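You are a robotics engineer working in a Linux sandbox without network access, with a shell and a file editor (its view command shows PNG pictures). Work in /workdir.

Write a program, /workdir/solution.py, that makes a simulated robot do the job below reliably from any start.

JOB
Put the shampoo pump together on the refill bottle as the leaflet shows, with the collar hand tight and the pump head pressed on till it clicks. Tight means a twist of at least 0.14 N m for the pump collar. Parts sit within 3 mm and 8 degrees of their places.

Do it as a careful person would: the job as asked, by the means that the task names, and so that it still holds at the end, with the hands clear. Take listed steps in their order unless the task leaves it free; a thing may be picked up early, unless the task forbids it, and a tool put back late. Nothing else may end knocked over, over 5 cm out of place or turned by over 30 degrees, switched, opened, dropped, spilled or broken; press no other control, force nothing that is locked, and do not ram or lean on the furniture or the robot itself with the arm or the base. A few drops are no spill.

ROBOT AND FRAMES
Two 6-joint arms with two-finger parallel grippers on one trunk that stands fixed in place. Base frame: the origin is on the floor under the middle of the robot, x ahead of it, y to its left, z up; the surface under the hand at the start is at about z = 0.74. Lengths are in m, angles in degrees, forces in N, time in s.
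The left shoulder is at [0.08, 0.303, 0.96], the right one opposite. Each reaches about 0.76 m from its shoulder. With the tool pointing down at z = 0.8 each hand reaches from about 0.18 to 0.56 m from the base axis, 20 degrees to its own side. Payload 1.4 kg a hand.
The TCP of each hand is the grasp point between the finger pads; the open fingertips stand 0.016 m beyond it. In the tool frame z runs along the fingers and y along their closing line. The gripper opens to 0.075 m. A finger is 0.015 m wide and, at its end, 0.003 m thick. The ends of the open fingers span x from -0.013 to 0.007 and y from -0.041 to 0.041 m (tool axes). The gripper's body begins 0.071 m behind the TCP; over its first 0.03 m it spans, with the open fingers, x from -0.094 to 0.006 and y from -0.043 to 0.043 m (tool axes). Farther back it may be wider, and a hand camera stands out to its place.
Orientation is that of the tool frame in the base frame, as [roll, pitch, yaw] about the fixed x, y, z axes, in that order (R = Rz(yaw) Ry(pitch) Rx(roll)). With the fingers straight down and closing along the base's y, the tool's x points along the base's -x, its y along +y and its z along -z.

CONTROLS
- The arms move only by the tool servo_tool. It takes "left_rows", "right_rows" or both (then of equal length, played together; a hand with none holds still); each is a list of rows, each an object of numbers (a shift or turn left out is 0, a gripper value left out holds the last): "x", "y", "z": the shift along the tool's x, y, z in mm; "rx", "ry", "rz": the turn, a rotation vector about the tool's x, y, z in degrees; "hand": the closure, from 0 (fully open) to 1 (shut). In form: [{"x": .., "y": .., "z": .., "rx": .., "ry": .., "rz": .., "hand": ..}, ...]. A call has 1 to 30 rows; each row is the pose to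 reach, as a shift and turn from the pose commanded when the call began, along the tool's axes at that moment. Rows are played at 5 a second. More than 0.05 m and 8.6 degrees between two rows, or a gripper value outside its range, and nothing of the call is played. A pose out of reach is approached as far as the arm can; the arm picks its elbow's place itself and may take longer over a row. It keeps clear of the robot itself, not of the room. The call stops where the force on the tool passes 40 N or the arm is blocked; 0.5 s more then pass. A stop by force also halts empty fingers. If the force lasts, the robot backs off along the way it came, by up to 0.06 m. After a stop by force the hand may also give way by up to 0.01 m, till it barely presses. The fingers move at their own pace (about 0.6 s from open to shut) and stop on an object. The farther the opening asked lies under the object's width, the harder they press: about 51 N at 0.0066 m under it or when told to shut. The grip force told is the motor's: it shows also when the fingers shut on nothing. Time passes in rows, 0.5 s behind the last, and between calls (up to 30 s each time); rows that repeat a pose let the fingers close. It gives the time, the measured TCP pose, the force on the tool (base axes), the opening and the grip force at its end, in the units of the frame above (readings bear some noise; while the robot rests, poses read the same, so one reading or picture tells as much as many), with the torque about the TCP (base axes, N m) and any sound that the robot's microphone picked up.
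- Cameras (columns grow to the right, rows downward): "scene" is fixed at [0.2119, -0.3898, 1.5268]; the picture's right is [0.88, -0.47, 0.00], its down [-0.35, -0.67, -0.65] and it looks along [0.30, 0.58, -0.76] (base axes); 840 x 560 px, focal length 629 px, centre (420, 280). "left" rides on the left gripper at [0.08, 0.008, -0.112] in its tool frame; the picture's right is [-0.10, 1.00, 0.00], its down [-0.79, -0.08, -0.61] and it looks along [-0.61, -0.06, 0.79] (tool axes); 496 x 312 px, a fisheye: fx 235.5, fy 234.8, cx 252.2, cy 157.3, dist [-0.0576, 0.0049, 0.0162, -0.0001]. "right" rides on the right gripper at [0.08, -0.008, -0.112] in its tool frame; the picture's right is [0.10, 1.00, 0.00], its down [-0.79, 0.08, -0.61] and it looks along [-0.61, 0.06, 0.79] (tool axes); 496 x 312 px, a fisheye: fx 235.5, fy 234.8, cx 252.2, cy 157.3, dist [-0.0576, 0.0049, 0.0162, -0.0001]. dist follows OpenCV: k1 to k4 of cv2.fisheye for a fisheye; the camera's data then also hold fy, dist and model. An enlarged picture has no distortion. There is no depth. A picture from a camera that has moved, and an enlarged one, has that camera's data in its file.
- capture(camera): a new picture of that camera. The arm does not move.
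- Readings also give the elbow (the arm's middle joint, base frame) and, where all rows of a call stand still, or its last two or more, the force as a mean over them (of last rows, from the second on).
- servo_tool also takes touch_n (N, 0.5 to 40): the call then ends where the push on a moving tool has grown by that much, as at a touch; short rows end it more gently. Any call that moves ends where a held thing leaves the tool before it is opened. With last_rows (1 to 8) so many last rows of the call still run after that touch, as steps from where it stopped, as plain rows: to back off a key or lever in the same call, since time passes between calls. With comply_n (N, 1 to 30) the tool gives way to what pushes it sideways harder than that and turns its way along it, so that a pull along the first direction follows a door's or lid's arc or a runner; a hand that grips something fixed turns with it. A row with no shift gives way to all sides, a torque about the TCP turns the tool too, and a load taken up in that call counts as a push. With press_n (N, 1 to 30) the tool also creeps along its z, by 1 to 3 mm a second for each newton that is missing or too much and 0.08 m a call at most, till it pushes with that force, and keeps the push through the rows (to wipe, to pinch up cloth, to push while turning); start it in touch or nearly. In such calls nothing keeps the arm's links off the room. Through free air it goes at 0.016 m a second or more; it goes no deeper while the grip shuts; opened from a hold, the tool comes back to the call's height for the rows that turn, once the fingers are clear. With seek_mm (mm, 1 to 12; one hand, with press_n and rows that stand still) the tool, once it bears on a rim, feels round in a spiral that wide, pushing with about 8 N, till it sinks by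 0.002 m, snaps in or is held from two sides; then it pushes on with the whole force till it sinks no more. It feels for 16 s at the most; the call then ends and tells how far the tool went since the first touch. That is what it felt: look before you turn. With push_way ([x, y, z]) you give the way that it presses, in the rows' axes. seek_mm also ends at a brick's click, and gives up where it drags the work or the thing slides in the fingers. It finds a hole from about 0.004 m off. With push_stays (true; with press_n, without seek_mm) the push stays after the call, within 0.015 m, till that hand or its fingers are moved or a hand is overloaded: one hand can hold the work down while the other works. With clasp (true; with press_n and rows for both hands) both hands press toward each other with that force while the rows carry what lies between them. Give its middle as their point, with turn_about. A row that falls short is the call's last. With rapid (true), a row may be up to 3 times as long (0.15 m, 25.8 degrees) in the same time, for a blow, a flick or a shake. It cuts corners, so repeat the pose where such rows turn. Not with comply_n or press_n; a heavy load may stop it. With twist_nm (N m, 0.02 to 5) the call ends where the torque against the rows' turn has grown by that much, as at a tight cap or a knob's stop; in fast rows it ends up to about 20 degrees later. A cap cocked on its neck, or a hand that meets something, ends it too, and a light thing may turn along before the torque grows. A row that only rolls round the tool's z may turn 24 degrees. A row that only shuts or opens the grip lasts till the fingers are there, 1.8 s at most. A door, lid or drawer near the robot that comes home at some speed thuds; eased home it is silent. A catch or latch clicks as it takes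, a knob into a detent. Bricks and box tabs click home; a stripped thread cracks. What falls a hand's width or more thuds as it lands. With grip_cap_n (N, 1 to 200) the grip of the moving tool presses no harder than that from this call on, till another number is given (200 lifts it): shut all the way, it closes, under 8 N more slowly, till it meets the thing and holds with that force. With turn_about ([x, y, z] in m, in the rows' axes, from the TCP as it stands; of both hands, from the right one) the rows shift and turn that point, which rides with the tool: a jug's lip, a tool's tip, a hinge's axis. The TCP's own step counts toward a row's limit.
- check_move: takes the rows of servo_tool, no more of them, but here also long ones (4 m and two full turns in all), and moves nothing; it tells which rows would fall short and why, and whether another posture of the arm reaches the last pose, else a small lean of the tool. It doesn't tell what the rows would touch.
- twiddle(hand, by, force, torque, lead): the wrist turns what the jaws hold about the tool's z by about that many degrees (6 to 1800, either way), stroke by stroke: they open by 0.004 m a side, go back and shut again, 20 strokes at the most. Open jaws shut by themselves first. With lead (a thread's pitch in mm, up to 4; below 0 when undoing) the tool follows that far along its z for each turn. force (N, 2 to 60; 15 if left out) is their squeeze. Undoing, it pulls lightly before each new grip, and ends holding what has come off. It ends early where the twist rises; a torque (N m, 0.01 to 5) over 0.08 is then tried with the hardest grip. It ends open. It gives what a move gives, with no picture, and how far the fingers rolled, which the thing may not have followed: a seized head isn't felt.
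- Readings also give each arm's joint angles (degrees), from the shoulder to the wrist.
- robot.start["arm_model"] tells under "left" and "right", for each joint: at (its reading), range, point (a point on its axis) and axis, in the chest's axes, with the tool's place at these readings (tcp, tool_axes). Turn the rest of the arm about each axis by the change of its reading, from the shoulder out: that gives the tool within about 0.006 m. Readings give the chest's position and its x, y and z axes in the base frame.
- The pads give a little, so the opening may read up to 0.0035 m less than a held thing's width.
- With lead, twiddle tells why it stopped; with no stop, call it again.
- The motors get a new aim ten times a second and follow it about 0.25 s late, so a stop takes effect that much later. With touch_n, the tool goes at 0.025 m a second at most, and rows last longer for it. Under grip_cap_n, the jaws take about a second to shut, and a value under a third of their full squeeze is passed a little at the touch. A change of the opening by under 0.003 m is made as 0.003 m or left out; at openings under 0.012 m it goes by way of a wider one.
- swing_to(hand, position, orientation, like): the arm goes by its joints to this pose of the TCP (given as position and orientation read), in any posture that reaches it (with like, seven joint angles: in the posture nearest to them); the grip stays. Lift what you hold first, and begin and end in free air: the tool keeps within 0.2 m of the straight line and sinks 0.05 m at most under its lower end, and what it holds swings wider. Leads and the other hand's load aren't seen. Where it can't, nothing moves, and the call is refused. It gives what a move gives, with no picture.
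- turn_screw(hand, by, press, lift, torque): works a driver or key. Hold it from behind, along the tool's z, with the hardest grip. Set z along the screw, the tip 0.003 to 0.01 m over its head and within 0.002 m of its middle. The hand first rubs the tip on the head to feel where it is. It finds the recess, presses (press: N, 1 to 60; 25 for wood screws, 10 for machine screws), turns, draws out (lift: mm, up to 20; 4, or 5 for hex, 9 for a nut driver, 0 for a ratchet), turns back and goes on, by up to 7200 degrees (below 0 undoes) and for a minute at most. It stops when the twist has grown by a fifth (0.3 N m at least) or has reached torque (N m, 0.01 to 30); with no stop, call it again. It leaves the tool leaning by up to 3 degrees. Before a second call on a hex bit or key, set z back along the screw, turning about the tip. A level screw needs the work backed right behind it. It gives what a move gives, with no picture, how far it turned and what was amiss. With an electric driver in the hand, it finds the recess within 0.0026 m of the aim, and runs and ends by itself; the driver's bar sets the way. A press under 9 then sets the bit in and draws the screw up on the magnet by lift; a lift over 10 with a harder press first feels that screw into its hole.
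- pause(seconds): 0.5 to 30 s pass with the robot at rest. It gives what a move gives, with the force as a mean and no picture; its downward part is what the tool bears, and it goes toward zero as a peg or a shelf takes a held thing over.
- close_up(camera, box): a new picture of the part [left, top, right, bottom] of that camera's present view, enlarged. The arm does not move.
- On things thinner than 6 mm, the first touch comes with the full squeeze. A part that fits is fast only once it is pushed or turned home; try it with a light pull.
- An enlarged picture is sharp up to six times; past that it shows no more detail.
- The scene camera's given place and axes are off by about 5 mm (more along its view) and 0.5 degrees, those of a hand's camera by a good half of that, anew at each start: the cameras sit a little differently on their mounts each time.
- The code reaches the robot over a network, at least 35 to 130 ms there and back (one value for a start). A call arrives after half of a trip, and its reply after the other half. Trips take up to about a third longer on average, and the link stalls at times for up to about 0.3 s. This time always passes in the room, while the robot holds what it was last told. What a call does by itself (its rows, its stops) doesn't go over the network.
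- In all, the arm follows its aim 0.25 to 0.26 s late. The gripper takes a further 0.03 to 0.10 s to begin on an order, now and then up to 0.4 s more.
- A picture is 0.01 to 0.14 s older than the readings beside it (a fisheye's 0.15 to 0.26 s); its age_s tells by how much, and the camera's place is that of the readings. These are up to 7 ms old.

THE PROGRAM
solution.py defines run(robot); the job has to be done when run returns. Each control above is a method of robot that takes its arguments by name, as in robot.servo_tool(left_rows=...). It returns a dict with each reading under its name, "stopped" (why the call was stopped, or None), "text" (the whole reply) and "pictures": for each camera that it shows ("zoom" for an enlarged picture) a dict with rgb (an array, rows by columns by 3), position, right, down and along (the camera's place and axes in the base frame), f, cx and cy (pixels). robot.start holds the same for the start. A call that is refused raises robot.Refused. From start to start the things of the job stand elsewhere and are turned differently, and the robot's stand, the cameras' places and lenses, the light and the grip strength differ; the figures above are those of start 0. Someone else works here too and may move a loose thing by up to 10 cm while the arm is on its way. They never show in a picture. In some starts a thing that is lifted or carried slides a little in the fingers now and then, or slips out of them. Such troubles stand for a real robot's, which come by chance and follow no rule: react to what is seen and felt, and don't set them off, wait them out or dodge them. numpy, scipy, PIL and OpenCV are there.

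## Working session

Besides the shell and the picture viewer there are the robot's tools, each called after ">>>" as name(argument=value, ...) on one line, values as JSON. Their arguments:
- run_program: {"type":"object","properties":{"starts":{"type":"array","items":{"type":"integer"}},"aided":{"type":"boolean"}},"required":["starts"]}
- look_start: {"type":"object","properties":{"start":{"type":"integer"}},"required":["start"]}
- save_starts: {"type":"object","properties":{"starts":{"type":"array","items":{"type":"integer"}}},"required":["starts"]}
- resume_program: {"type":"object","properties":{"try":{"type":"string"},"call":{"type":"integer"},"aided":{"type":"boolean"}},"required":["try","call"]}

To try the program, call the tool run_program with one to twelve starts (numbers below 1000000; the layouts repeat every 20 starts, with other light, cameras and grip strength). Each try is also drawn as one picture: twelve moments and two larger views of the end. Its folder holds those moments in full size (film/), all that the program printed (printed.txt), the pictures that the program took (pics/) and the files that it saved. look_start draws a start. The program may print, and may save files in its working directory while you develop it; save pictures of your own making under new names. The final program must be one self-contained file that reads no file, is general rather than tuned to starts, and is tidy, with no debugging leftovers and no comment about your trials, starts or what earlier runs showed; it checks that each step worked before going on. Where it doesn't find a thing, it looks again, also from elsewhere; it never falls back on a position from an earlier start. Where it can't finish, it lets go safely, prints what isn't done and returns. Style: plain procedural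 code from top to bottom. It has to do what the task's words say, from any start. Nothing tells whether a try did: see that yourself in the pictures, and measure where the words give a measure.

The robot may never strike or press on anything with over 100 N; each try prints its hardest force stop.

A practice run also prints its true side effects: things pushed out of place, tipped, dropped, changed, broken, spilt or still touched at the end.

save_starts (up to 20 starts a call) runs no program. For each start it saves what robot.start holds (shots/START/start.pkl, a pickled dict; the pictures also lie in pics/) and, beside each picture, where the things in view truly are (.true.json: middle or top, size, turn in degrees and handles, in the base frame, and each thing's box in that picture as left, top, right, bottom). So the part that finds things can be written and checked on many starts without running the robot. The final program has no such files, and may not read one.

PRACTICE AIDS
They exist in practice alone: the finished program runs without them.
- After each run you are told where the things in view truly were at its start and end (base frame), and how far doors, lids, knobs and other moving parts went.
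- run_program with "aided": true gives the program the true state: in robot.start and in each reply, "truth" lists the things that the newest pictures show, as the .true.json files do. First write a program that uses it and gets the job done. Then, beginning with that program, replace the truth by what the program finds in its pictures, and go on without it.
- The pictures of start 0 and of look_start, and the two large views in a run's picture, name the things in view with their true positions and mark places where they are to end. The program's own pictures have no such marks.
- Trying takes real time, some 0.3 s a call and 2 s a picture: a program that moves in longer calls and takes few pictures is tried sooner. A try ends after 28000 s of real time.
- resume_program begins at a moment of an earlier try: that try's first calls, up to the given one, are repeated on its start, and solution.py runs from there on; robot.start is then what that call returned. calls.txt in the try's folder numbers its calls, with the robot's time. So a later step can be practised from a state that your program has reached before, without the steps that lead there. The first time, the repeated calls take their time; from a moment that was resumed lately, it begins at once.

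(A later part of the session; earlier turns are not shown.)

```bash
cd /workdir; cat src/j_plan.py
```

```text
# ---------------------------------------------------------------- keeping clear

LIMBS = [solid("white", blocks=[stud(radius, -30, length + 30, 0, 0)], spacing=100)
         for radius, length in ((48, UPPER_ARM), (45, FOREARM), (40, WRIST), (33, 70))]
GIVE = 3.0  # fingertips may come this much closer to the table and the boards than to anything else
BOUNDS = np.array([[60, -560, TABLE - GIVE], [760, 700, 1500]])
REST = np.array([5.0, 9, 105, 80, 90, 0])


def joints(hand, q):
    """Where the shoulder, the elbow, the two wrist joints and the wrist's motor are."""
    _, points, axes = chain(hand, q + arms[hand]["offset"])
    return at(arms[hand]["base"], [*points[1:5], points[4] + 62 * SIDE[hand] * axes[4]])


def limbs(hand, q, margin):
    ends = joints(hand, q)
    return [(body, pose(tipping(UP, b - a), a), margin) for body, a, b in zip(LIMBS, ends, ends[1:])]


def arm_bodies(hand, q, opening, margin=7.0):
    T = true_pose(hand, q)
    return gripper(T, opening, margin) + [(CAMERA, T, margin)] + limbs(hand, q, margin)


def things(*skipped):
    """The bodies that stand in the way, leaving out the named ones."""
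    return [(BODIES[name], shift(z=-GIVE * (name in BOARDS)) @ T, 0)
            for name, T in places.items() if name not in skipped] + list(fixed.values())


def obstacles(hand, *skipped):
    """What a hand has to keep clear of, leaving out the named things."""
    other = OTHER[hand]
    loads = [(BODIES[name], tool(other) @ H, 0) for name, H in arms[other]["holds"].items() if name not in skipped]
    return things(*skipped) + loads + arm_bodies(other, arms[other]["q"], arms[other]["opening"])


def shell(*openings):
    """Points on a gripper whose jaws stand at these openings."""
    fingers = np.vstack([FINGER_SKIN + [0, opening / 2, 0] for opening in openings])
    return np.vstack([fingers, fingers * [1, -1, 1], PALM_SKIN])


def room(points, bodies, spare=0.0, most=8.0):
    """The least distance, up to most, from points to bodies, less what each point is to have to spare."""
    spare, columns = spare + np.zeros(len(points)), points.T.copy()
    low, high = (columns - spare).min(1), (columns + spare).max(1)
    for body, T, margin in bodies:
        middle, reach = at(T, body["middle"]), abs(T[:3, :3]) @ body["half"] + margin + max(most, 0)
        if (middle - reach < high).all() and (middle + reach > low).all():
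            near = (abs(columns - middle[:, None]) - reach[:, None]).max(0) < spare
            if near.any():
                most = min(most, (distance(body, at(inv(T), points[near])) - spare[near]).min() - margin)
    return most


def clearance(hand, q, points, bodies, most=8.0):
    """The room round an arm at q that carries these points. Those far from the fingertips need more of it."""
    T, ends = true_pose(hand, q), joints(hand, q)
    spare = 0.035 * np.hypot(points[:, 0], points[:, 2] - 12)
    points = at(T, points)
    columns = points.T.copy()
    most = min(most, *((columns - spare).min(1) - BOUNDS[0]), *(BOUNDS[1] - columns.max(1)))
    most = min(most, ends[:, 2].min() - 46 - TABLE)
    if abs(q[3]) > 70 or abs(q[4] - 90) > 45:
        most = room(at(T, CAMERA_BLOCKS[1]), limbs(hand, q, -15)[:3], 0, most)
    most = room(points, bodies, spare, most)
    return room(np.vstack([np.linspace(ends[1], ends[2], 7), ends[3:]]), bodies, 50, most)


def laden(hand):
    """Points on a gripper and on what it holds."""
    loads = [at(H, BODIES[name]["skin"]) for name, H in arms[hand]["holds"].items()]
    return np.vstack([shell(arms[hand]["opening"]), *loads])


def raised(T, away):
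    return shift(z=away) @ T


def drawn(T, away):
    """The jaws at T, drawn back along the fingers."""
    return T @ shift(z=-away)


def backed(T, away):
    """The jaws at T, drawn back as nearly upward as can be without a move along their closing line."""
    return shift(*away * unit(UP - T[:3, 1] * T[2, 1])) @ T


def route(hand, goal, berth):
    """Joint angles to pass through on a way to the goal that gives everything this berth, or None."""
    start, points, bodies, rng = arms[hand]["q"], laden(hand), obstacles(hand), np.random.default_rng(0)
    ends = [(true_pose(hand, q)[:3, 3], clearance(hand, q, points, bodies, 20) - 1.5) for q in (start, goal)]

    def passable(q):
        p = true_pose(hand, q)[:3, 3]
        return clearance(hand, q, points, bodies, 20) > min(berth, *(free + berth * norm(p - end) / 160
                                                                         for end, free in ends))

    @functools.cache
    def clear(i, j):
        rows = sweep(hand, nodes[i], nodes[j], 0.6)
        return all(passable(rows[k]) for k in rng.permutation(len(rows)))

    nodes = [start, goal]
    if clear(0, 1):
        return [goal]
    extra = [joints_for(hand, back(true_pose(hand, q), away))
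             for q in nodes for away in (30, 70, 120) for back in (raised, drawn)]
    extra += [q + [swing, 0, 0, 0, 0, 0] for q in nodes for swing in (-15, 15)]
    extra += [start + (goal - start) * t - [0, back, 0, 0, 0, 0] for t in (0, 0.5, 1) for back in (8, 20)] + [REST]
    extra += [start + (goal - start) * rng.random() + rng.normal([0, -10, 0, 0, 0, 0], 20) for _ in range(50)]
    nodes += [q for q in extra if q is not None and (q > LOW + 2).all() and (q < HIGH - 2).all() and passable(q)]
    effort = norm((np.array(nodes)[:, None] - nodes) * [1, 1, 1, 0.6, 0.5, 0.4]) + 5
    ways = [list(itertools.pairwise((0, *via, 1))) for count in (1, 2, 3)
            for via in itertools.permutations(range(2, min(len(nodes), 70 if count < 3 else 22)), count)]
    for way in sorted(ways, key=lambda way: sum(effort[leg] for leg in way)):
        if all(clear(*leg) for leg in (way[0], way[-1], *way)):
            return [nodes[j] for _, j in way]
    return None


# ---------------------------------------------------------------- choosing grasps

FORCE = {"bottle": 35, "seal": 8, "barrel": 25, "ball": 8, "spring": 25, "piston": 12, "collar": 20, "head": 25}
# Where a thing may be taken: the height on it, its width there, and how far out on the fingers.
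SPOTS = {"bottle": [(113, 37, 8)], "seal": [(8.5, 37, 12)], "ball": [(6.5, 13, 11.5)], "spring": [(23, 17.8, 10)],
         "barrel": [(88, 24.5, 7), (96, 24.5, 7), (103, 24.5, 7), (104, 24.5, 9.5), (109, 24.5, 8),
                    (127, 26, 12)],
         "piston": [(41, 11.8, 11.5)], "collar": [(22, 45.8, 7)], "head": [(17.5, 28, 10)]}
# Where it may also be taken to be passed on to the other hand.
PASSING_SPOTS = {"seal": [(3.5, 31.2, 13)], "barrel": [(81, 24.5, 9)], "ball": [], "spring": [(7, 17.8, 10), (4, 17.8, 10)],
                 "piston": [(20, 11.8, 11.5)], "collar": [(12, 45.8, 7)], "head": [(5, 20.8, 11.5)]}
# For each part: what it is lined up with; the heights of its foot over the bottle's foot at which it begins to fit
# closely, at which it may be let go at the most, and at which it comes to rest; and how far off it still goes in.
Seat = collections.namedtuple("Seat", "base entry drop height play")
SEATS = {"seal": Seat("bottle", 122, 120.5, 116, 2.1), "barrel": Seat("seal", 58, 52, 8, 4),
         "ball": Seat("barrel", 139, 144, 80.5, 4), "spring": Seat("barrel", 139, 134, 95, 1),
         "piston": Seat("barrel", 139, 130, 125, 2), "collar": Seat("barrel", 131, 122, 117, 1.7),
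         "head": Seat("piston", 175, 172, 171, 1.9)}
OVER_PISTON = Seat("piston", 143, 140, 137, 1.7)  # the collar finds the piston, which may lean, before the barrel
SNAPPED = Seat("barrel", 139, 166.5, 164, 1)  # the head when it is pressed home
TIGHT = 108.0  # the height of the collar's foot when it is screwed home
AZIMUTHS = np.arange(0, 360, 15)
# A hand, the pose of its jaws in a thing's frame, the thing's width there, and how wide the jaws open for it.
Grasp = collections.namedtuple("Grasp", "hand pose width opening")


def stack_top():
    return max(at(places[name], BODIES[name]["skin"])[:, 2].max() for name in built)


def whole(name):
    """The things that come along when one is taken."""
    return built if name == "bottle" else [name]


def free_hands():
    return [hand for hand in SIDE if not arms[hand]["holds"]]


def grip_pose(height, lean, out):
    """The jaws in a thing's frame, closing across its axis and leaning from it."""
    return shift(z=height) @ ry(180 + lean) @ shift(1, 0, -out)


def hover(name):
    """How far back from its grasp the jaws wait, clear of a thing."""
    return 85.0 if name == "bottle" and "piston" in built else 50.0


def strain(q):
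    """A penalty for joint angles close to their ends, or with the arm stretched out."""
    return ramp(np.minimum(q - LOW, HIGH - q), 14, 2).sum() + 2 * ramp(q[2], 55, 25)


def rating(hand, poses, points, bodies, least):
    """The room that a hand has through these poses, up to 8, less its strain; -99 where that is under least."""
    free, postures = 8, []
    for T in poses[::-1]:
        postures.append(joints_for(hand, T, 3))
        if postures[-1] is None:
            return -99
    for q in postures[::-1]:
        if (free := clearance(hand, q, points, bodies, free)) < least:
            return -99
    return free - max(map(strain, postures))


def lowest(name, G, width):
    """The lowest height to which a part held at G can be brought, with room for the jaws to open."""
    points = shell(width + 0.6, width + 7)
    bodies = [(BODIES[part], places[part], 0) for part in built if part != name]
    heights = np.arange(SEATS[name].height, SEATS[name].drop + 15, 1.5)
    return next((z for z in heights if room(at(places["bottle"] @ shift(z=z) @ G, points), bodies) > -0.6), np.inf)


def grasps(name, spots, leans):
    """The grasps that a thing's own shape allows: the jaws in its frame at azimuth 0, the width, and the azimuths."""
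    own = [(BODIES[part], inv(places[name]) @ places[part], 0) for part in whole(name)]
    for (height, width, out), lean in itertools.product(spots, leans):
        G, points = grip_pose(height, lean, out), shell(width + 4)
        fits = [room(at(rz(a) @ G, points), own) > 1.6 for a in (AZIMUTHS if name in ("head", "bottle") else [0])]
        if any(fits):
            yield G, width, np.broadcast_to(fits, AZIMUTHS.shape)


def exposure(points, eye, bodies):
    """The share of the points that an eye sees past the bodies."""
    seen = np.ones(len(points), bool)
    for body, T, margin in bodies:
        seen[seen] = ~hidden(points[seen], eye, body, T, min(margin, 2))
    return seen.mean()


def in_sight(name, T, camera):
    """How much of a thing at T a camera sees past the post."""
    return exposure(at(T, BODIES[name]["skin"][::4]), camera[:3, 3], [(POST, places[BOARDS[0]], -1)])


def ways_to_take(hand, name, T, G, width, allowed, least):
    """For each azimuth, how well a hand can take a thing at T, and how wide it should open for it."""
    bodies, results = obstacles(hand, *whole(name)), []
    for azimuth, allow in zip(AZIMUTHS, allowed):
        best, P = (-99, 0), T @ rz(azimuth) @ G
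        if allow and P[2, 2] < -0.25 and joints_for(hand, P, 3) is not None:
            poses = [backed(P, away) for away in (0, 12, 28, hover(name))]
            for play in (8, 5.5, 3.5):
                if best[0] < play - 1:
                    opening = min(width + 2 * play, OPEN)
                    value = rating(hand, poses, shell(opening, width), bodies, least)
                    if value > best[0]:
                        own = room(np.vstack([at(P, shell(opening)) for P in poses[:3]]), [(BODIES[name], T, 0)])
                        best = max(best, (min(value, own) if own > 2 else -99, opening))
            if best[0] > -50:
                best = best[0] - 5 * (1 - in_sight(name, T, poses[-1] @ arms[hand]["mount"])), best[1]
        results.append(best)
    return np.array(results).T


def ways_to_leave(hand, name, goal, G, width, spare=2.4):
    """For each azimuth, how well a hand can bring a thing down to its goal and leave it there.

    The other hand can watch best along the closing line of the jaws, so that should run sideways. The head needs a
    firm arm, and fingers that keep off its nozzle.
    """
    low, high = 0, hover(name)
    if name in SEATS:
        if (height := lowest(name, G, width)) > max(SEATS[name].drop - spare, SEATS[name].height):
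            return np.full(len(AZIMUTHS), -99.0)
        low, high = height - SEATS[name].height, stack_top() + 12 - goal[2, 3]
    bodies, points = things(name, *built), shell(width + 20)
    heights = (low, (low + high) / 2, max(high, low + 30))
    ratings = []
    for T in (goal @ rz(azimuth) @ G for azimuth in AZIMUTHS):
        value = rating(hand, [raised(T, up) for up in heights], points, bodies, 4) + 2.5 * abs(T[1, 1])
        if name == "head" and value > -50:
            value -= 8 * ramp(firmness(hand, T), 32, 16) + 8 * ramp(abs(T[:3, 1] @ goal[:3, 0]), 0.52, 0.7)
        ratings.append(value - low / 10 - 3 * (1 + G[2, 2]))
    return np.array(ratings)


def stances(name):
    """The poses that a thing may be taken to have: most are the same all round, and the spring at both ends."""
    T = places[name] if name in ("head", "bottle") else places[name] @ rz(heading(places[name][2, :2]))
    return [T] + [T @ shift(z=2 * BODIES[name]["middle"][2]) @ rx(180)] * (name == "spring")


def loose_grasps(name):
    """The grasps on a part, whatever they serve for, best first: rating, grasp, and the stance that it goes with."""
    shapes = grasps(name, SPOTS[name] + PASSING_SPOTS[name], range(-180, 180, 5))
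    found = [(value, Grasp(hand, rz(azimuth) @ G, width, opening), T)
             for (G, width, allowed), hand, T in itertools.product(shapes, SIDE, stances(name))
             for value, opening, azimuth in zip(*ways_to_take(hand, name, T, G, width, allowed, -3.5), AZIMUTHS)
             if value > -50]
    return sorted(found, key=lambda option: -option[0])


def choose_grasp(name, goal):
    """The best grasp for taking a thing straight to a goal, with its rating and the stance that it goes with."""
    options, keyed = [(-99, None, None)], name in ("head", "bottle")
    spots = [(places["collar"][2, 3] - TABLE + 18, 45.8, 8)] if "collar" in whole(name)[1:] else SPOTS[name]
    for (G, width, allowed), hand, T in itertools.product(grasps(name, spots, range(-110, 111, 10)), free_hands(),
                                                          stances(name)):
        here, openings = ways_to_take(hand, name, T, G, width, allowed, 0.5)
        if here.max() > -50:
            there = ways_to_leave(hand, name, goal, G, width)
            score = here + (there if keyed else there.max())
            k = score.argmax()
            options.append((score[k], Grasp(hand, rz(AZIMUTHS[k]) @ G, width, openings[k]), T))
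    return max(options, key=lambda option: option[0])


def meeting_poses(hand, rng):
    """Easy poses of a hand in the free air between the two arms."""
    poses = [pose(R, rng.uniform([290, -130, 900], [470, 130, 1080])) for R in Rotation.random(2500, rng).as_matrix()]
    return [T for T in poses if joints_for(hand, T, 12) is not None]


def meeting(name, giving, taking, poses):
    """The best of these poses for one hand to hold a thing out to the other, with its rating."""
    giver, taker, step, options = giving.hand, taking.hand, inv(giving.pose) @ taking.pose, [(-99, None)]
    carried = np.vstack([shell(giving.width + 14), at(inv(giving.pose), BODIES[name]["skin"])])
    for T in [T for T in poses if joints_for(taker, T @ step, 10) is not None][:12]:
        first, second = joints_for(giver, T), joints_for(taker, T @ step)
        bodies = things(name) + [(body, P, 15) for body, P, _ in things(name)]
        given = rating(giver, [T, drawn(T, 50)], carried, bodies + limbs(taker, second, 15), 4)
        taken = rating(taker, [T @ step, drawn(T @ step, 50)], shell(taking.opening), bodies + limbs(giver, first, 15), 4)
        options.append((given + taken - (norm(first - REST) + norm(second - REST)) / 60, T))
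    return max(options, key=lambda option: option[0])


def choose_handover(name, goal, loose):
    """The best way to take a thing in one of the loose grasps and pass it to the hand that brings it to the goal.

    Returns its rating, the first grasp, the stance that it goes with, and the meeting pose with the second grasp.
    """
    rng, takers = np.random.default_rng(0), {hand: [] for hand in SIDE}
    for (G, width, allowed), hand in itertools.product(grasps(name, SPOTS[name], range(-110, 111, 10)), SIDE):
        there = ways_to_leave(hand, name, goal, G, width)
        there = np.where(allowed, there if name == "head" else there.max(), -99)
        takers[hand] += [(value, Grasp(hand, rz(azimuth) @ G, width, width + 16))
                         for value, azimuth in zip(there, AZIMUTHS) if value > -50]
    pairs = [(here + there + rng.normal(0, 2), here + there, giving, taking, T)
             for here, giving, T in loose if here > 0.5 for there, taking in takers[OTHER[giving.hand]]]
    poses, options = {hand: meeting_poses(hand, rng) for hand in SIDE}, [(-99, None, None, None)]
    for _, value, giving, taking, T in sorted(pairs, key=lambda pair: -pair[0])[:3000]:
        bodies = gripper(giving.pose, giving.width + 10, 6) + gripper(giving.pose, giving.width, 6)
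        points = at(taking.pose, shell(taking.opening, taking.width))
        free = room(points, bodies + [(CAMERA, giving.pose, 6)])
        if free > 2 and room(at(drawn(taking.pose, 20), shell(taking.opening)), bodies) > 2:
            ease_of_it, P = meeting(name, giving, taking, poses[giving.hand])
            options.append((value + 1.5 * free + ease_of_it, giving, T, (P, taking)))
            if sum(option[0] > -50 for option in options) > 30:
                break
    return max(options, key=lambda option: option[0])


def choose_patch(hand, name):
    """The pose of the jaws for laying a held part on the table, with room round it, as nearly as it rests. Or None."""
    def resting(T):
        return raised(T, TABLE + 1 - at(T, points)[:, 2].min())

    def fall(lean):
        T = resting(ry(lean)) @ H
        tilts = [abs(angle_between(T[:3, 2], UP) - 90 * round(low / 90)) for low, _ in STANCES.get(name, [])]
        return min(tilts, default=0) + 2 * at(T, BODIES[name]["skin"])[:, 2].min() + abs(lean - 180) / 20

    H, points, bodies, options = arms[hand]["holds"][name], laden(hand), obstacles(hand), [(-50, None)]
    lean = min(range(125, 240, 5), key=fall)
    for x, y, yaw in itertools.product((300, 345, 390), (150, 215, 280, 345), range(0, 360, 30)):
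        T = resting(shift(x, SIDE[hand] * y) @ rz(yaw) @ ry(lean))
        value = rating(hand, [T, raised(T, 50)], points, bodies, 0)
        options.append((value + room(at(T @ H, BODIES[name]["skin"]), things(), 0, 50) / 5, T))
    return max(options, key=lambda option: option[0])[1]


def collar_grip(azimuth):
    """The pose of the jaws that turn the collar, at an azimuth in the base frame."""
    return pose(rz(azimuth), (*places["bottle"][:2, 3], places["collar"][2, 3])) @ grip_pose(25, 0, 9)


def choose_hold():
    """How one hand holds the bottle, best from its own side, while the other turns the collar.

    Returns a rating, the grasp on the bottle, and the azimuths from which and to which a stroke may go.
    """
    foot, azimuths, options = places["bottle"][:3, 3], np.arange(0, 720, 10), [(-99, None, 0, 0)]
    for hand, height, lean, azimuth in itertools.product(SIDE, (81, 76, 71), (76, 73, 70, 67), range(0, 360, 5)):
        T = pose(rz(azimuth), foot) @ grip_pose(height, lean, 10)
        held = rating(hand, [backed(T, away) for away in (0, 40, 85)], shell(OPEN), things(*built), 1)
        if held > -50:
            bodies = things(*built) + arm_bodies(hand, joints_for(hand, T), 57)
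            ok = [rating(OTHER[hand], [shift(z=up) @ collar_grip(a) for up in (TIGHT - SEATS["collar"].height, 40)],
                         shell(62), bodies, 3) > -50 for a in azimuths[:36]] * 2
            runs = [[a for a, _ in run] for good, run in itertools.groupby(zip(azimuths, ok), lambda x: x[1]) if good]
            run = max(runs, key=len, default=[0])
            span, middle = min(run[-1] - run[0], 160), (run[0] + run[-1]) / 2
            if span >= 30:
                grasp = Grasp(hand, inv(places["bottle"]) @ T, 57.2, OPEN)
                options.append((held + span / 10 - 3 * SIDE[hand] * T[1, 2], grasp, middle + span / 2, middle - span / 2))
    return max(options, key=lambda option: option[0])
```

```bash
cd /workdir; cat src/m_hands.py
```

```text
# ---------------------------------------------------------------- taking and placing things

def slide(robot, hand, goal, pace=10.0):
    if not glide(robot, hand, goal, pace):
        raise RuntimeError(f"the {hand} hand was stopped short")


def gripping(hand):
    """Whether the jaws stand as wide as the thing that they were shut on."""
    return -5 < arms[hand]["opening"] - arms[hand]["width"] < 4


def check_grip(hand, name):
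    if not gripping(hand):
        log("opening", arms[hand]["opening"], arms[hand]["width"])  # DEBUG
        raise RuntimeError(f"the {name} is not in the hand")


def reach(robot, name, grasp, doubt, back=backed):
    """Shut the jaws on a thing, looking at it on the way in."""
    hand = grasp.hand
    jaws(robot, hand, grasp.opening)
    travel(robot, hand, joints_for(hand, back(places[name] @ grasp.pose, hover(name))))
    for away in (hover(name) / 2, 0):
        refit(robot, hand, name, doubt)
        slide(robot, hand, back(places[name] @ grasp.pose, away), 6)
    log("at grasp", gap(tool(hand), places[name] @ grasp.pose))  # DEBUG
    jaws(robot, hand, 0, FORCE[name])
    log("gripped", arms[hand]["opening"], DEV["reply"][hand + "_finger_force"])  # DEBUG
    arms[hand]["width"] = grasp.width
    check_grip(hand, name)


def take(robot, name, grasp, doubt, back=backed):
    """Grasp a thing, and enter it in the hand, centred and square between the jaws."""
    reach(robot, name, grasp, doubt, back)
    frame = inv(tool(grasp.hand))
    point, axis = at(frame @ places[name], grasp.pose[2, 3] * UP), (frame @ places[name])[:3, 2]
    frame = pose(tipping(axis, axis * [1, 0, 1]), point * [1, 0, 1]) @ shift(*-point) @ frame
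    unsure.discard(name)
    arms[grasp.hand]["holds"] = {part: frame @ places.pop(part) for part in whole(name)}


def release(robot, hand, play=22.0):
    """Open the jaws by so much, and enter what they held where it then is."""
    places.update({name: tool(hand) @ H for name, H in arms[hand]["holds"].items()})
    arms[hand]["holds"] = {}
    jaws(robot, hand, arms[hand]["opening"] + play)


def withdraw(robot, hand, back=backed):
    """Draw a hand back till it and its load are clear of everything, or as far as the arm reaches."""
    points, bodies = laden(hand), obstacles(hand)
    for away in range(45, 200, 15):
        q = joints_for(hand, back(tool(hand), away))
        if q is None or clearance(hand, q, points, bodies, 18) >= 18:
            break
    glide(robot, hand, back(tool(hand), away), 9)


def low_way(hand, goal):
    """Postures on the lowest clear way by which a hand can carry the bottle upright to goal, or None."""
    start, points = tool(hand), laden(hand)
    bodies = [(body, T, margin + 4) for body, T, margin in obstacles(hand)]
    step = gap(start, goal)
    aside = unit(np.cross(UP, step[:3]))
    for lift, bow in itertools.product((10, 24, 45, 70, 100), (0, 20, -20, 45, -45, 75, -75)):
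        poses = [shift(*UP * lift + aside * bow * np.sin(np.pi * t)) @ nudged(start, step * t) for t in paced(24)]
        path = [joints_for(hand, T) for T in poses]
        if all(q is not None and clearance(hand, q, points, bodies) > (3 if 3 <= i <= 20 else -2)
               for i, q in enumerate(path)):
            log("carry", lift, bow)  # DEBUG
            return [pressing(hand, T, -4) for T in [raised(start, lift * t) for t in paced(lift // 6 + 2)] + poses]
    return None


def stand_bottle(robot, hand):
    """Lower the held bottle onto the table and let go of it."""
    foot = at(tool(hand), arms[hand]["holds"]["bottle"][:3, 3])
    glide(robot, hand, raised(tool(hand), TABLE - 2 - foot[2]), 4)
    release(robot, hand)
    set_bottle(pose(places["bottle"], np.r_[middle_of("bottle")[:2], TABLE]))
    withdraw(robot, hand)


def bring_bottle(robot):
    """Stand the bottle on a free spot that both hands reach well, unless it is on one."""
    if "bottle" in unsure or "bottle" not in places:
        locate(robot, "bottle")
    spots = [np.array([x, y, TABLE]) for y in (0, 20, -20, 45, -45) for x in (380, 362, 398)]
    if min(norm(spot - places["bottle"][:3, 3]) for spot in spots) < 15:
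        return
    spot = max(spots, key=lambda spot: room(spot + BODIES["bottle"]["skin"], things(*built), 0, 12))
    goal = pose(places["bottle"], spot)
    for hand in SIDE:
        park(robot, hand)
    value, grasp, _ = choose_grasp("bottle", goal)
    if value < -50:
        raise RuntimeError("the bottle cannot be taken")
    take(robot, "bottle", grasp, (2, 0.7, 0.01, 0.01))
    way = low_way(grasp.hand, goal @ inv(arms[grasp.hand]["holds"]["bottle"]))
    if way is None or follow(robot, {grasp.hand: way})["stopped"]:
        raise RuntimeError("the bottle could not be carried")
    check_grip(grasp.hand, "bottle")
    stand_bottle(robot, grasp.hand)
    refit(robot, grasp.hand, "bottle", (3, 0.7, 0.01, 0.01))


def holder_of(name):
    return next((hand for hand in SIDE if name in arms[hand]["holds"]), None)


def put_down(robot, name):
    """Lay a held part on a free patch of the table."""
    hand = holder_of(name)
    if (T := choose_patch(hand, name)) is None:
        raise RuntimeError(f"there is no room for the {name}")
    travel(robot, hand, joints_for(hand, raised(T, 50)))
    glide(robot, hand, T, 5)
    release(robot, hand, 12)
    unsure.add(name)
    withdraw(robot, hand)
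    park(robot, hand)


def pick_up(robot, name):
    """Find a part and take it in a grasp in which it can be put on the bottle, or passed on for that.

    Where it lies too awkwardly for either, it is first laid somewhere else.
    """
    for _ in range(3):
        if name in unsure or name not in places:
            locate(robot, name)
        for hand in SIDE:
            park(robot, hand)
        goal, passing = places["bottle"] @ shift(z=SEATS[name].height), None
        value, grasp, stance = choose_grasp(name, goal)
        loose = loose_grasps(name) if value < -50 else []
        if loose and name not in ("ball", "spring"):
            value, grasp, stance, passing = choose_handover(name, goal, loose)
        if value < -50 and not loose:
            break
        if value < -50:
            _, grasp, stance = loose[0]
        log("grasp", name, value, grasp, passing, [option[0] for option in loose[:3]])  # DEBUG
        places[name], arms[grasp.hand]["passing"] = stance, passing
        doubt = {"ball": (2, 0.7, 0.01, 0.01), "spring": (2, 0.7, 0.01, 4)}.get(name, (2, 0.7, 2, 2))
        take(robot, name, grasp, doubt)
        withdraw(robot, grasp.hand, raised)
        check_grip(grasp.hand, name)
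        if value > -50:
            return
        put_down(robot, name)
    unsure.add(name)
    raise RuntimeError(f"the {name} cannot be taken")


def hand_over(robot, name):
    """Hold a part out and pass it to the other hand."""
    giver = holder_of(name)
    meeting_pose, taking = arms[giver]["passing"]
    travel(robot, giver, joints_for(giver, meeting_pose))
    check_grip(giver, name)
    places[name] = tool(giver) @ arms[giver]["holds"][name]
    refit(robot, giver, name, (2, 2, 4, 4))
    take(robot, name, taking, (2.5, 2.5, 3, 3), drawn)
    arms[giver]["holds"], arms[taking.hand]["passing"] = {}, None
    release(robot, giver, 12)
    slide(robot, giver, drawn(tool(giver), 50), 8)


def bring(robot, hand, name):
    """Carry a part over the bottle."""
    park(robot, OTHER[hand])
    G, goal = inv(arms[hand]["holds"][name]), places["bottle"] @ shift(z=SEATS[name].height)
    ratings = ways_to_leave(hand, name, goal, G, arms[hand]["width"], -10)
    over = raised(goal, stack_top() + 14 - goal[2, 3])
    azimuths = [0] if name == "head" else [AZIMUTHS[k] for k in np.argsort(-ratings)[:4] if ratings[k] > -50]
    travel(robot, hand, *(joints_for(hand, over @ rz(azimuth) @ G, 0) for azimuth in azimuths))
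    check_grip(hand, name)


def held_height(hand, name):
    """How high the foot of a held part is over the bottle's foot."""
    return at(tool(hand), arms[hand]["holds"][name][:3, 3])[2] - places["bottle"][2, 3]


def on_axis(hand, name, seat, height):
    """The pose of the jaws that holds a part in line with a seat, at a height over the bottle's foot."""
    H = arms[hand]["holds"][name]
    R = (tool(hand) @ H)[:3, :3]
    R = places["bottle"] if name == "head" else tipping(R[:, 2], UP) @ R
    return pose(R, (*mouth(seat.base)[:2], places["bottle"][2, 3] + height)) @ inv(H)


def leading_point(seat):
    """The point on a part's axis at which its close fit begins."""
    return UP * (mouth(seat.base)[2] - places["bottle"][2, 3] - seat.entry)


def line_up(robot, hand, name, seat, height, within, depth=0.0, aside=(0, 0)):
    """Hold a part where a dip by depth brings it in line with a seat at this height, measured to within so many mm."""
    arm = arms[hand]
    for turn in range(9):
        check_grip(hand, name)
        measure(robot, hand, name, 0.6 if turn else 1)
        goal, point = shift(*aside) @ on_axis(hand, name, seat, height), at(arm["holds"][name], leading_point(seat))
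        q, over = joints_for(hand, goal, -1), held_height(hand, name) - height
        landing = true_pose(hand, arm["q"] + dip(hand, over))
        miss, tilt = (at(goal, point) - at(landing, point))[:2], norm(gap(landing, goal)[3:])
        log("  miss", miss, "over", over, "tilt", tilt)  # DEBUG
        if q is None:
            break
        if norm(miss) > 4 or abs(over - depth) > 3.5 or tilt > 2.3 + 0.3 * turn:
            turn_joints(robot, hand, q - dip(hand, depth) - arm["q"], max(norm(miss), abs(over - depth), 2 * tilt) / 5)
        elif norm(miss) > within + 0.1 * turn:
            creep(robot, hand, point, miss)
        else:
            return
    raise RuntimeError(f"the {name} could not be lined up")


def lower(robot, hand, name, seat, end, pace):
    """Lower a held part in line to a height."""
    start = held_height(hand, name)
    heights = start + (end - start) * paced(int(abs(end - start) / pace) + 2)
    path = [joints_for(hand, on_axis(hand, name, seat, height), -1) for height in heights]
    if any(q is None for q in path) or follow(robot, {hand: path})["stopped"]:
        raise RuntimeError(f"the {name} could not be lowered")
    check_grip(hand, name)


def seating(robot, hand, name, seat):
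    """Measure a held part that has been lowered. Returns its height, and how far it is off the middle of its seat."""
    check_grip(hand, name)
    T = measure(robot, hand, name, 0.8)
    log("  lowered to", T, "off", (at(places["bottle"] @ T, leading_point(seat)) - mouth(seat.base))[:2], DEV["reply"][hand + "_force"]), report(name, "bottle")  # DEBUG
    return T[2, 3], norm((at(places["bottle"] @ T, leading_point(seat)) - mouth(seat.base))[:2])


def insert(robot, hand, name, seat):
    """Line a held part up and lower it into a seat, aiming a little differently each time, till it is seen to be in.

    Where it cannot go deep enough to show that, it is enough that it is right over the middle.
    """
    lead = leading_point(seat)[2]
    if lead > 15:
        line_up(robot, hand, name, seat, seat.entry + lead + 12, 3.5)
        lower(robot, hand, name, seat, seat.entry + 7, 5)
    for aside in 0.9 * np.array([(0, 0), (0, 0), (1, 0), (-1, 0), (0, 1), (0, -1), (0, 0)]):
        line_up(robot, hand, name, seat, seat.entry - 2, 0.15 + 0.3 * seat.play, 8, aside)
        end = max(lowest(name, inv(arms[hand]["holds"][name]), arms[hand]["width"]), seat.height) - 1.5
        if end > seat.entry + 8:
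            raise RuntimeError(f"the {name} is held too deep")
        turn_joints(robot, hand, dip(hand, held_height(hand, name) - max(end, seat.entry - 7)), 5)
        height, off = seating(robot, hand, name, seat)
        if max(seat.drop, end + 2) < height < seat.entry - 3.5:
            lower(robot, hand, name, seat, end, 2.5)
            height, off = seating(robot, hand, name, seat)
        if height < seat.drop and off < 3.5 or end > seat.entry - 6 and height < end + 5 and off < seat.play - 0.7:
            return
        if height < seat.entry - 3.5:
            slide(robot, hand, raised(tool(hand), seat.entry + 6 - height), 5)
        else:
            turn_joints(robot, hand, dip(hand, height - seat.entry - 6), 2)
    raise RuntimeError(f"the {name} does not go in")


def seated(robot, name):
    """Whether a part that has been let go sits in its place. The ball and the spring sink out of sight."""
    def good(T):
        if name in ("ball", "spring"):
            return "thud" not in "".join(sounds) and (T is None or mouth(name)[2] < mouth("barrel")[2] + 8)
        return (T is not None and T[2, 3] < home[2, 3] + 4.5 and norm(T[:2, 3]) < 4
                and angle_between(T[:3, 2], UP) < 8)

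    home, left_at = shift(z=SEATS[name].height), inv(places["bottle"]) @ places[name]
    T = None if name == "ball" else check_on(robot, name, [home, left_at][name == "spring":], good)
    report(name, "bottle")  # DEBUG
    if not good(T):
        built.remove(name)
        if T is None:
            lose(name)
    elif name != "collar":
        places[name] = places["bottle"] @ home
    return name in built
```

```bash
cd /workdir; cat src/a_base.py src/f_robot.py
```

```text
"""Assemble the shampoo pump on its refill bottle. Lengths are in mm, angles in degrees."""
import collections
import contextlib
import functools
import itertools

import cv2
import numpy as np
from scipy.ndimage import map_coordinates
from scipy.sparse import coo_matrix
from scipy.sparse.csgraph import connected_components
from scipy.spatial import ConvexHull
from scipy.spatial.transform import Rotation

RAD = np.pi / 180
UP = np.array([0.0, 0.0, 1.0])
TABLE = 740.0


# ---------------------------------------------------------------- poses

def rot(vector):
    return Rotation.from_rotvec(np.asarray(vector, float) * RAD).as_matrix()


def rotvec(R):
    return Rotation.from_matrix(R[..., :3, :3]).as_rotvec() / RAD


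def pose(R=np.eye(3), p=(0, 0, 0)):
    T = np.eye(4)
    T[:3, :3], T[:3, 3] = R[:3, :3], p
    return T


def shift(x=0.0, y=0.0, z=0.0):
    return pose(p=(x, y, z))


def turn(axis, angle):
    i, j = (axis + 1) % 3, (axis + 2) % 3
    T = np.eye(4)
    T[i, i] = T[j, j] = np.cos(angle * RAD)
    T[j, i] = np.sin(angle * RAD)
    T[i, j] = -T[j, i]
    return T


def rx(angle):
    return turn(0, angle)


def ry(angle):
    return turn(1, angle)


def rz(angle):
    return turn(2, angle)


def inv(T):
    return pose(T[:3, :3].T, -T[:3, :3].T @ T[:3, 3])


def at(T, points):
    return np.asarray(points, float) @ T[:3, :3].T + T[:3, 3]


def norm(v):
    return np.sqrt(np.einsum("...i,...i", v, v))


def unit(v):
    v = np.asarray(v, float)
    return v / np.maximum(norm(v), 1e-9)[..., None]


def angle_between(a, b):
    return np.degrees(np.arccos(np.clip(unit(a) @ unit(b), -1, 1)))


def tipping(a, b):
    """The shortest rotation that takes direction a to direction b."""
    return rot(unit(np.cross(a, b) + [1e-9, 0, 0]) * angle_between(a, b))


def moved(T, frame, step):
    """T after a shift and a turn that are given in the axes of frame, about its origin."""
    return frame @ pose(rot(step[3:]), step[:3]) @ inv(frame) @ T


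def nudged(T, step):
    """T after a shift and a turn about its own origin, in base axes."""
    return moved(T, shift(*T[:3, 3]), step)


def gap(A, B):
    """The step that nudges A onto B."""
    return np.r_[B[:3, 3] - A[:3, 3], rotvec(B[:3, :3] @ A[:3, :3].T)]


def heading(v):
    return np.degrees(np.arctan2(v[1], v[0]))


def wrap(angle):
    return (angle + 180) % 360 - 180


# ---------------------------------------------------------------- arms

SIDE = {"left": 1, "right": -1}
OTHER = {"left": "right", "right": "left"}
LOW = np.array([-148.0, -88, 2, -88, 2, -118])
HIGH = np.array([173.0, 118, 175, 88, 178, 118])
SHOULDER, UPPER_ARM, FOREARM, ELBOW_BEND, WRIST = 20.0, 264.0, 252.3, 13.76, 74.0
HAND = np.array([44.0, 0, 166.3])
FLEX = np.array([0, 0.04, 0.15, 0.25, 0.55, 0])  # degrees of give per N m of weight


def chain(hand, q):
    """The tool pose at the joint angles q, with a point on each joint and its axis."""
    s = SIDE[hand]
    j1 = shift(60, 300 * s, 960) @ rz(-s * q[0])
    j2 = j1 @ shift(SHOULDER) @ ry(q[1])
    j3 = j2 @ shift(z=UPPER_ARM) @ ry(q[2] - ELBOW_BEND)
    j4 = j3 @ shift(z=FOREARM) @ ry(q[3] + ELBOW_BEND)
    j5 = j4 @ shift(z=WRIST) @ rx(-s * (q[4] - 90))
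    j6 = j5 @ rz(-s * q[5])
    points = np.array([j[:3, 3] for j in (j1, j2, j3, j4, j5, j6)])
    axes = np.array([-s * UP, j2[:3, 1], j2[:3, 1], j2[:3, 1], -s * j5[:3, 0], -s * j6[:3, 2]])
    return j6 @ shift(*HAND), points, axes


def forward(hand, q):
    return chain(hand, q)[0]


def inverse(hand, T):
    """Joint angles for the tool pose T, or None where it is out of reach."""
    s = SIDE[hand]
    w = at(T, -HAND) - [60, 300 * s, 960]
    swing = heading(w)
    z = rz(-swing)[:3, :3] @ T[:3, 2]
    pitch = np.degrees(np.arctan2(z[0], z[2])) % 360
    lean = np.degrees(np.arcsin(np.clip(z[1], -1, 1)))
    out = np.hypot(w[0], w[1]) - SHOULDER - WRIST * np.sin(pitch * RAD)
    up = w[2] - WRIST * np.cos(pitch * RAD)
    c = (out ** 2 + up ** 2 - UPPER_ARM ** 2 - FOREARM ** 2) / (2 * UPPER_ARM * FOREARM)
    if abs(c) > 1:
        return None
    elbow = np.arccos(c)
    q2 = np.degrees(np.arctan2(out, up) - np.arctan2(FOREARM * np.sin(elbow), UPPER_ARM + FOREARM * c))
    q3 = np.degrees(elbow) + ELBOW_BEND
    roll = heading((rz(swing) @ ry(pitch) @ rx(-lean))[:3, :3].T @ T[:3, 0])
    return np.array([-s * swing, q2, q3, pitch - q2 - q3, 90 + s * lean, -s * roll])


def sag(hand, q):
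    """How far the arm's own weight bends each joint past its motor."""
    T, points, axes = chain(hand, q)
    centres = np.vstack([(points[1:4] + points[2:5]) / 2, at(T, [[-44, 0, -140], [-40, 0, -90]])])
    weights = np.array([11.8, 9.8, 4.4, 3.9, 3.9]) * np.triu(np.ones((6, 5)), -1)
    lever = (weights @ centres - weights.sum(1)[:, None] * points) / 1000
    return FLEX * (lever[:, 0] * axes[:, 1] - lever[:, 1] * axes[:, 0])


def read_pose(reply, hand):
    R = Rotation.from_euler("xyz", reply[hand + "_orientation"], degrees=True).as_matrix()
    return pose(R, np.array(reply[hand + "_position"]) * 1000)


def read_joints(reply, hand):
    return np.delete(np.array(reply[hand + "_joint angles"], float), 2)



# ---------------------------------------------------------------- driving the arms

PLAY = np.array([0.27, 0.66, 0.5, 0.45, 0.42, 0.4])  # how far friction lets each joint trail its command
DROOP = np.array([0, 0, 0.17, 0, 0, 0])
FINESSE = np.array([0.1, 0, 0.6, 1, 1, 1])  # how well each joint serves for the smallest sideways moves
STIFFNESS = np.array([80, 80, 80, 10, 10, 10]) * RAD  # N m per degree
JAWS = shift(y=1.2)  # the middle between the fingers, seen from the tool frame

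arms = {}           # for each hand: its calibration, its last readings, its command and what it holds
places = {}         # the pose of each thing that is not in a hand
unsure = set()      # things that have to be looked for before they are taken
built = ["bottle"]  # the bottle and the parts that are on it
fixed = {}          # bodies that are only to be kept clear of
sounds = []         # what the microphone has picked up
clock = {"now": 0}  # the robot's time in s


def true_pose(hand, q):
    """Where the jaws really are when the motors read q."""
    arm = arms[hand]
    return arm["base"] @ forward(hand, q + arm["offset"] + sag(hand, q)) @ JAWS


def tool(hand):
    return true_pose(hand, arms[hand]["q"])


def joints_for(hand, T, spare=2.0):
    """The motor angles that bring the jaws to T, or None where a joint would have less than spare left."""
    q = inverse(hand, inv(arms[hand]["base"]) @ T @ inv(JAWS))
    if q is None:
        return None
    q = q - arms[hand]["offset"]
    if (q < LOW + spare).any() or (q > HIGH - spare).any() or q[2] < ELBOW_BEND + 8 + spare:
        return None
    return q - sag(hand, q)


def note(reply):
    for hand, arm in arms.items():
        q = inverse(hand, read_pose(reply, hand))
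        arm["q"] = read_joints(reply, hand) if q is None else q
        arm["opening"] = reply[hand + "_grip_width"] * 1000
    sounds.append(str(reply.get("heard", "")))
    clock["now"] = reply["time"]
    return reply


def ease(robot, hand):
    """Set the hand's command to where the hand is, so that it is known again and presses on nothing."""
    arm = arms[hand]
    arm["command"] = q = arm["q"]
    T = forward(hand, q)
    angles = Rotation.from_matrix(T[:3, :3]).as_euler("xyz", degrees=True)
    try:
        note(robot.swing_to(hand=hand, position=(T[:3, 3] / 1000).tolist(), orientation=angles.tolist(),
                            like=np.insert(q, 2, 0).tolist()))
    except robot.Refused:
        pass


def split(hand, start, end):
    """The fewest rows that take a hand from one posture to the next."""
    step = gap(forward(hand, start), forward(hand, end))
    return np.linspace(start, end, int(max(norm(step[:3]) / 44, norm(step[3:]) / 7.8)) + 2)[1:]


def command(robot, paths, **options):
    """Send joint commands for one or both hands. Returns the last reply."""
    paths = {hand: np.vstack([split(hand, a, b) for a, b in itertools.pairwise([arms[hand]["command"], *path])])
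             for hand, path in paths.items()}
    count = max(len(path) for path in paths.values())
    for first in range(0, count, 30):
        rows = {}
        for hand, path in paths.items():
            start = inv(forward(hand, arms[hand]["command"]))
            part = [path[min(i, len(path) - 1)] for i in range(first, min(first + 30, count))]
            steps = [start @ forward(hand, q) for q in part]
            rows[hand + "_rows"] = [dict(zip(("x", "y", "z", "rx", "ry", "rz"), np.r_[T[:3, 3], rotvec(T)].tolist()))
                                    for T in steps]
            arms[hand]["command"] = part[-1]
        reply = note(robot.servo_tool(**rows, **options))
        if reply["stopped"]:
            for hand in paths:
                ease(robot, hand)
            break
    return reply


def follow(robot, paths, **options):
    """Take the joints through these angles, leading each by its play. Returns the last reply."""
    commands = {}
    for hand, path in paths.items():
        arm = arms[hand]
        last, lead, commands[hand] = arm["q"], arm["command"] + DROOP - arm["q"], []
        for q in [*path, path[-1]]:
            lead = np.clip(lead + 8 * (q - last), -PLAY, PLAY)
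            commands[hand].append(q - DROOP + lead)
            last = q
    return command(robot, commands, **options)


def paced(count):
    """Fractions of a way for count rows, starting and ending slowly."""
    t = np.arange(1, count + 1) / count
    return 0.45 * t + 0.55 * t * t * (3 - 2 * t)


def sweep(hand, start, end, speed=1.0):
    """Rows straight through joint space, none longer than a row may be."""
    poses = [forward(hand, start + (end - start) * t) for t in np.linspace(0, 1, 9)]
    steps = np.array([gap(a, b) for a, b in zip(poses, poses[1:])])
    count = 8 * max(norm(steps[:, :3]).max() / 30, norm(steps[:, 3:]).max() / 5.6) / speed
    return [start + (end - start) * t for t in paced(int(count) + 1)]


def glide(robot, hand, goal, pace=12.0, **options):
    """Move the jaws on a straight line, pace mm a row. Returns whether nothing stopped them."""
    start = tool(hand)
    step = gap(start, goal)
    count = int(max(norm(step[:3]) / pace, norm(step[3:]) / 3)) + 1
    path = [joints_for(hand, nudged(start, step * t), -1) for t in paced(count)]
    path = list(itertools.takewhile(lambda q: q is not None, path))
    return bool(path) and not follow(robot, {hand: path}, **options)["stopped"] and len(path) == count


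def turn_joints(robot, hand, step, rows):
    """Turn the joints by a small step, in so many rows."""
    if follow(robot, {hand: arms[hand]["q"] + np.outer(paced(int(rows) + 2), step)})["stopped"]:
        raise RuntimeError(f"the {hand} hand was stopped short")


def levers(hand, point):
    """How far a point that rides with the jaws moves for a degree of each joint."""
    return np.array([at(true_pose(hand, arms[hand]["q"] + step), point) for step in np.eye(6)]) - at(tool(hand), point)


def dip(hand, depth):
    """The step of the shoulder alone that lowers the jaws by so much. The other joints stick, so its way is sure."""
    return np.eye(6)[1] * -depth / levers(hand, np.zeros(3))[1, 2]


def creep(robot, hand, point, way):
    """Shift the line along which a dip takes a point that rides with the jaws, with the two joints that do it best."""
    arm, start, J = arms[hand], at(tool(hand), point), levers(hand, point)
    flatten = np.c_[np.eye(2), -J[1, :2] / J[1, 2]].T
    J, step = J @ flatten, np.zeros(6)
    pair = max(map(list, itertools.combinations(range(6), 2)),
               key=lambda pair: abs(np.linalg.det(J[pair])) * FINESSE[pair].prod())
    for _ in range(4):
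        step[pair] = np.linalg.solve(J[pair].T, way - (at(tool(hand), point) - start) @ flatten)
        sense = np.sign(step) * (abs(step) * norm(J) > 0.25)
        log("    creep", pair, way - (at(tool(hand), point) - start) @ flatten, (arm["command"] + DROOP - arm["q"])[pair])  # DEBUG
        if not sense.any():
            return
        slack = np.clip(0.7 * PLAY - sense * (arm["command"] + DROOP - arm["q"]), 0, 1.7 * PLAY)
        command(robot, {hand: [arm["command"] + sense * (abs(step) + slack)] * 2})


def pressing(hand, T, force):
    """The joint angles to aim at for the fingertips at T to press straight down with a force."""
    q = joints_for(hand, T, -30)
    T, points, axes = chain(hand, q)
    return q - force * np.cross(axes, at(T, TIPS[:3, 3]) - points)[:, 2] / 1000 * (1 / STIFFNESS + FLEX)


def firmness(hand, T):
    """How hard the fingertips at T can press down before the arm trails its command so far that it counts as blocked."""
    step = gap(forward(hand, pressing(hand, T, 0)), forward(hand, pressing(hand, T, 10))) / 10
    return min(130 / norm(step[:3]), 25 / norm(step[3:]), 34)


def jaws(robot, hand, opening, force=0):
    """Open the jaws to a width, or shut them with a force."""
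    options = {"grip_cap_n": force} if force else {}
    rows = [{"hand": float(np.clip(1 - opening / OPEN, 0, 1))}] * (4 if force else 1)
    arms[hand]["shut"] = bool(force)
    return note(robot.servo_tool(**{hand + "_rows": rows}, **options))


# ---------------------------------------------------------------- taking pictures

def camera_pose(picture):
    u, _, v = np.linalg.svd(np.c_[picture["right"], picture["down"], picture["along"]])
    return pose(u @ v, np.array(picture["position"]) * 1000)


def bent(lens, angle):
    """How far from the middle of a fisheye picture, in focal lengths, a ray at this angle falls."""
    return angle * (1 + sum(k * angle ** (2 * i + 2) for i, k in enumerate(lens["dist"])))


def gripper(T, opening, margin=0.0):
    """The bodies of a gripper with their poses and margins."""
    fingers = [(FINGERS[side], T @ shift(y=side * opening / 2), margin / 3) for side in (-1, 1)]
    return fingers + [(PALM, T, margin)]


def locate_view(view):
    """Work out from a view's readings where its camera and the two grippers were."""
    hand, poses = view["hand"], {hand: true_pose(hand, q) for hand, (q, _) in view["readings"].items()}
    view["T"] = poses[hand] @ arms[hand]["mount"]
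    other = OTHER[hand]
    view["hands"] = (gripper(poses[hand], view["readings"][hand][1], 1.5)
                     + gripper(poses[other], view["readings"][other][1], 5) + [(CAMERA, poses[other], 5)])
    return view


def close_up(robot, hand, point, radius):
    """An enlarged picture from a hand's camera of what lies within radius of a point, or None if out of view."""
    arm = arms[hand]
    lens, p = arm["lens"], at(inv(tool(hand) @ arm["mount"]), point)
    height, width = lens["size"]
    middle = [lens["cx"], lens["cy"]] + lens["f"] * unit(p[:2]) * bent(lens, angle_between(p, UP) * RAD)
    if not (30 < middle[0] < width - 30 and 0 < middle[1] < height):
        return None
    half = np.clip(lens["f"] * np.arctan(radius / norm(p)), 41, 120)
    middle = np.clip(middle, half, [width - half, height - half])
    picture = robot.close_up(camera=hand, box=np.r_[middle - half, middle + half].round().astype(int).tolist())
    picture = picture["pictures"]["zoom"]
    return locate_view({"rgb": cv2.GaussianBlur(picture["rgb"], (0, 0), 0.8), "f": picture["f"], "cx": picture["cx"],
                        "cy": picture["cy"], "hand": hand, "table": table_tones(picture["rgb"], arm["table"]),
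                        "stand": (hand, *arm["q"]), "doubt": np.array([1, 1, 1, 0.12, 0.12, 0.12]),
                        "readings": {h: (a["q"], a["opening"]) for h, a in arms.items()}})


def aimed(hand, eye, target, roll=0.0, lift=18.0):
    """The pose of the jaws at which the camera sees the target from eye, clear of the fingers."""
    along = unit(np.asarray(target, float) - eye)
    right = unit(np.cross(UP, along + [1e-3, 0, 0]))
    right = unit(right - along * (right @ along))
    return pose(np.c_[right, np.cross(along, right), along], eye) @ rz(roll) @ rx(-lift) @ inv(arms[hand]["mount"])
```

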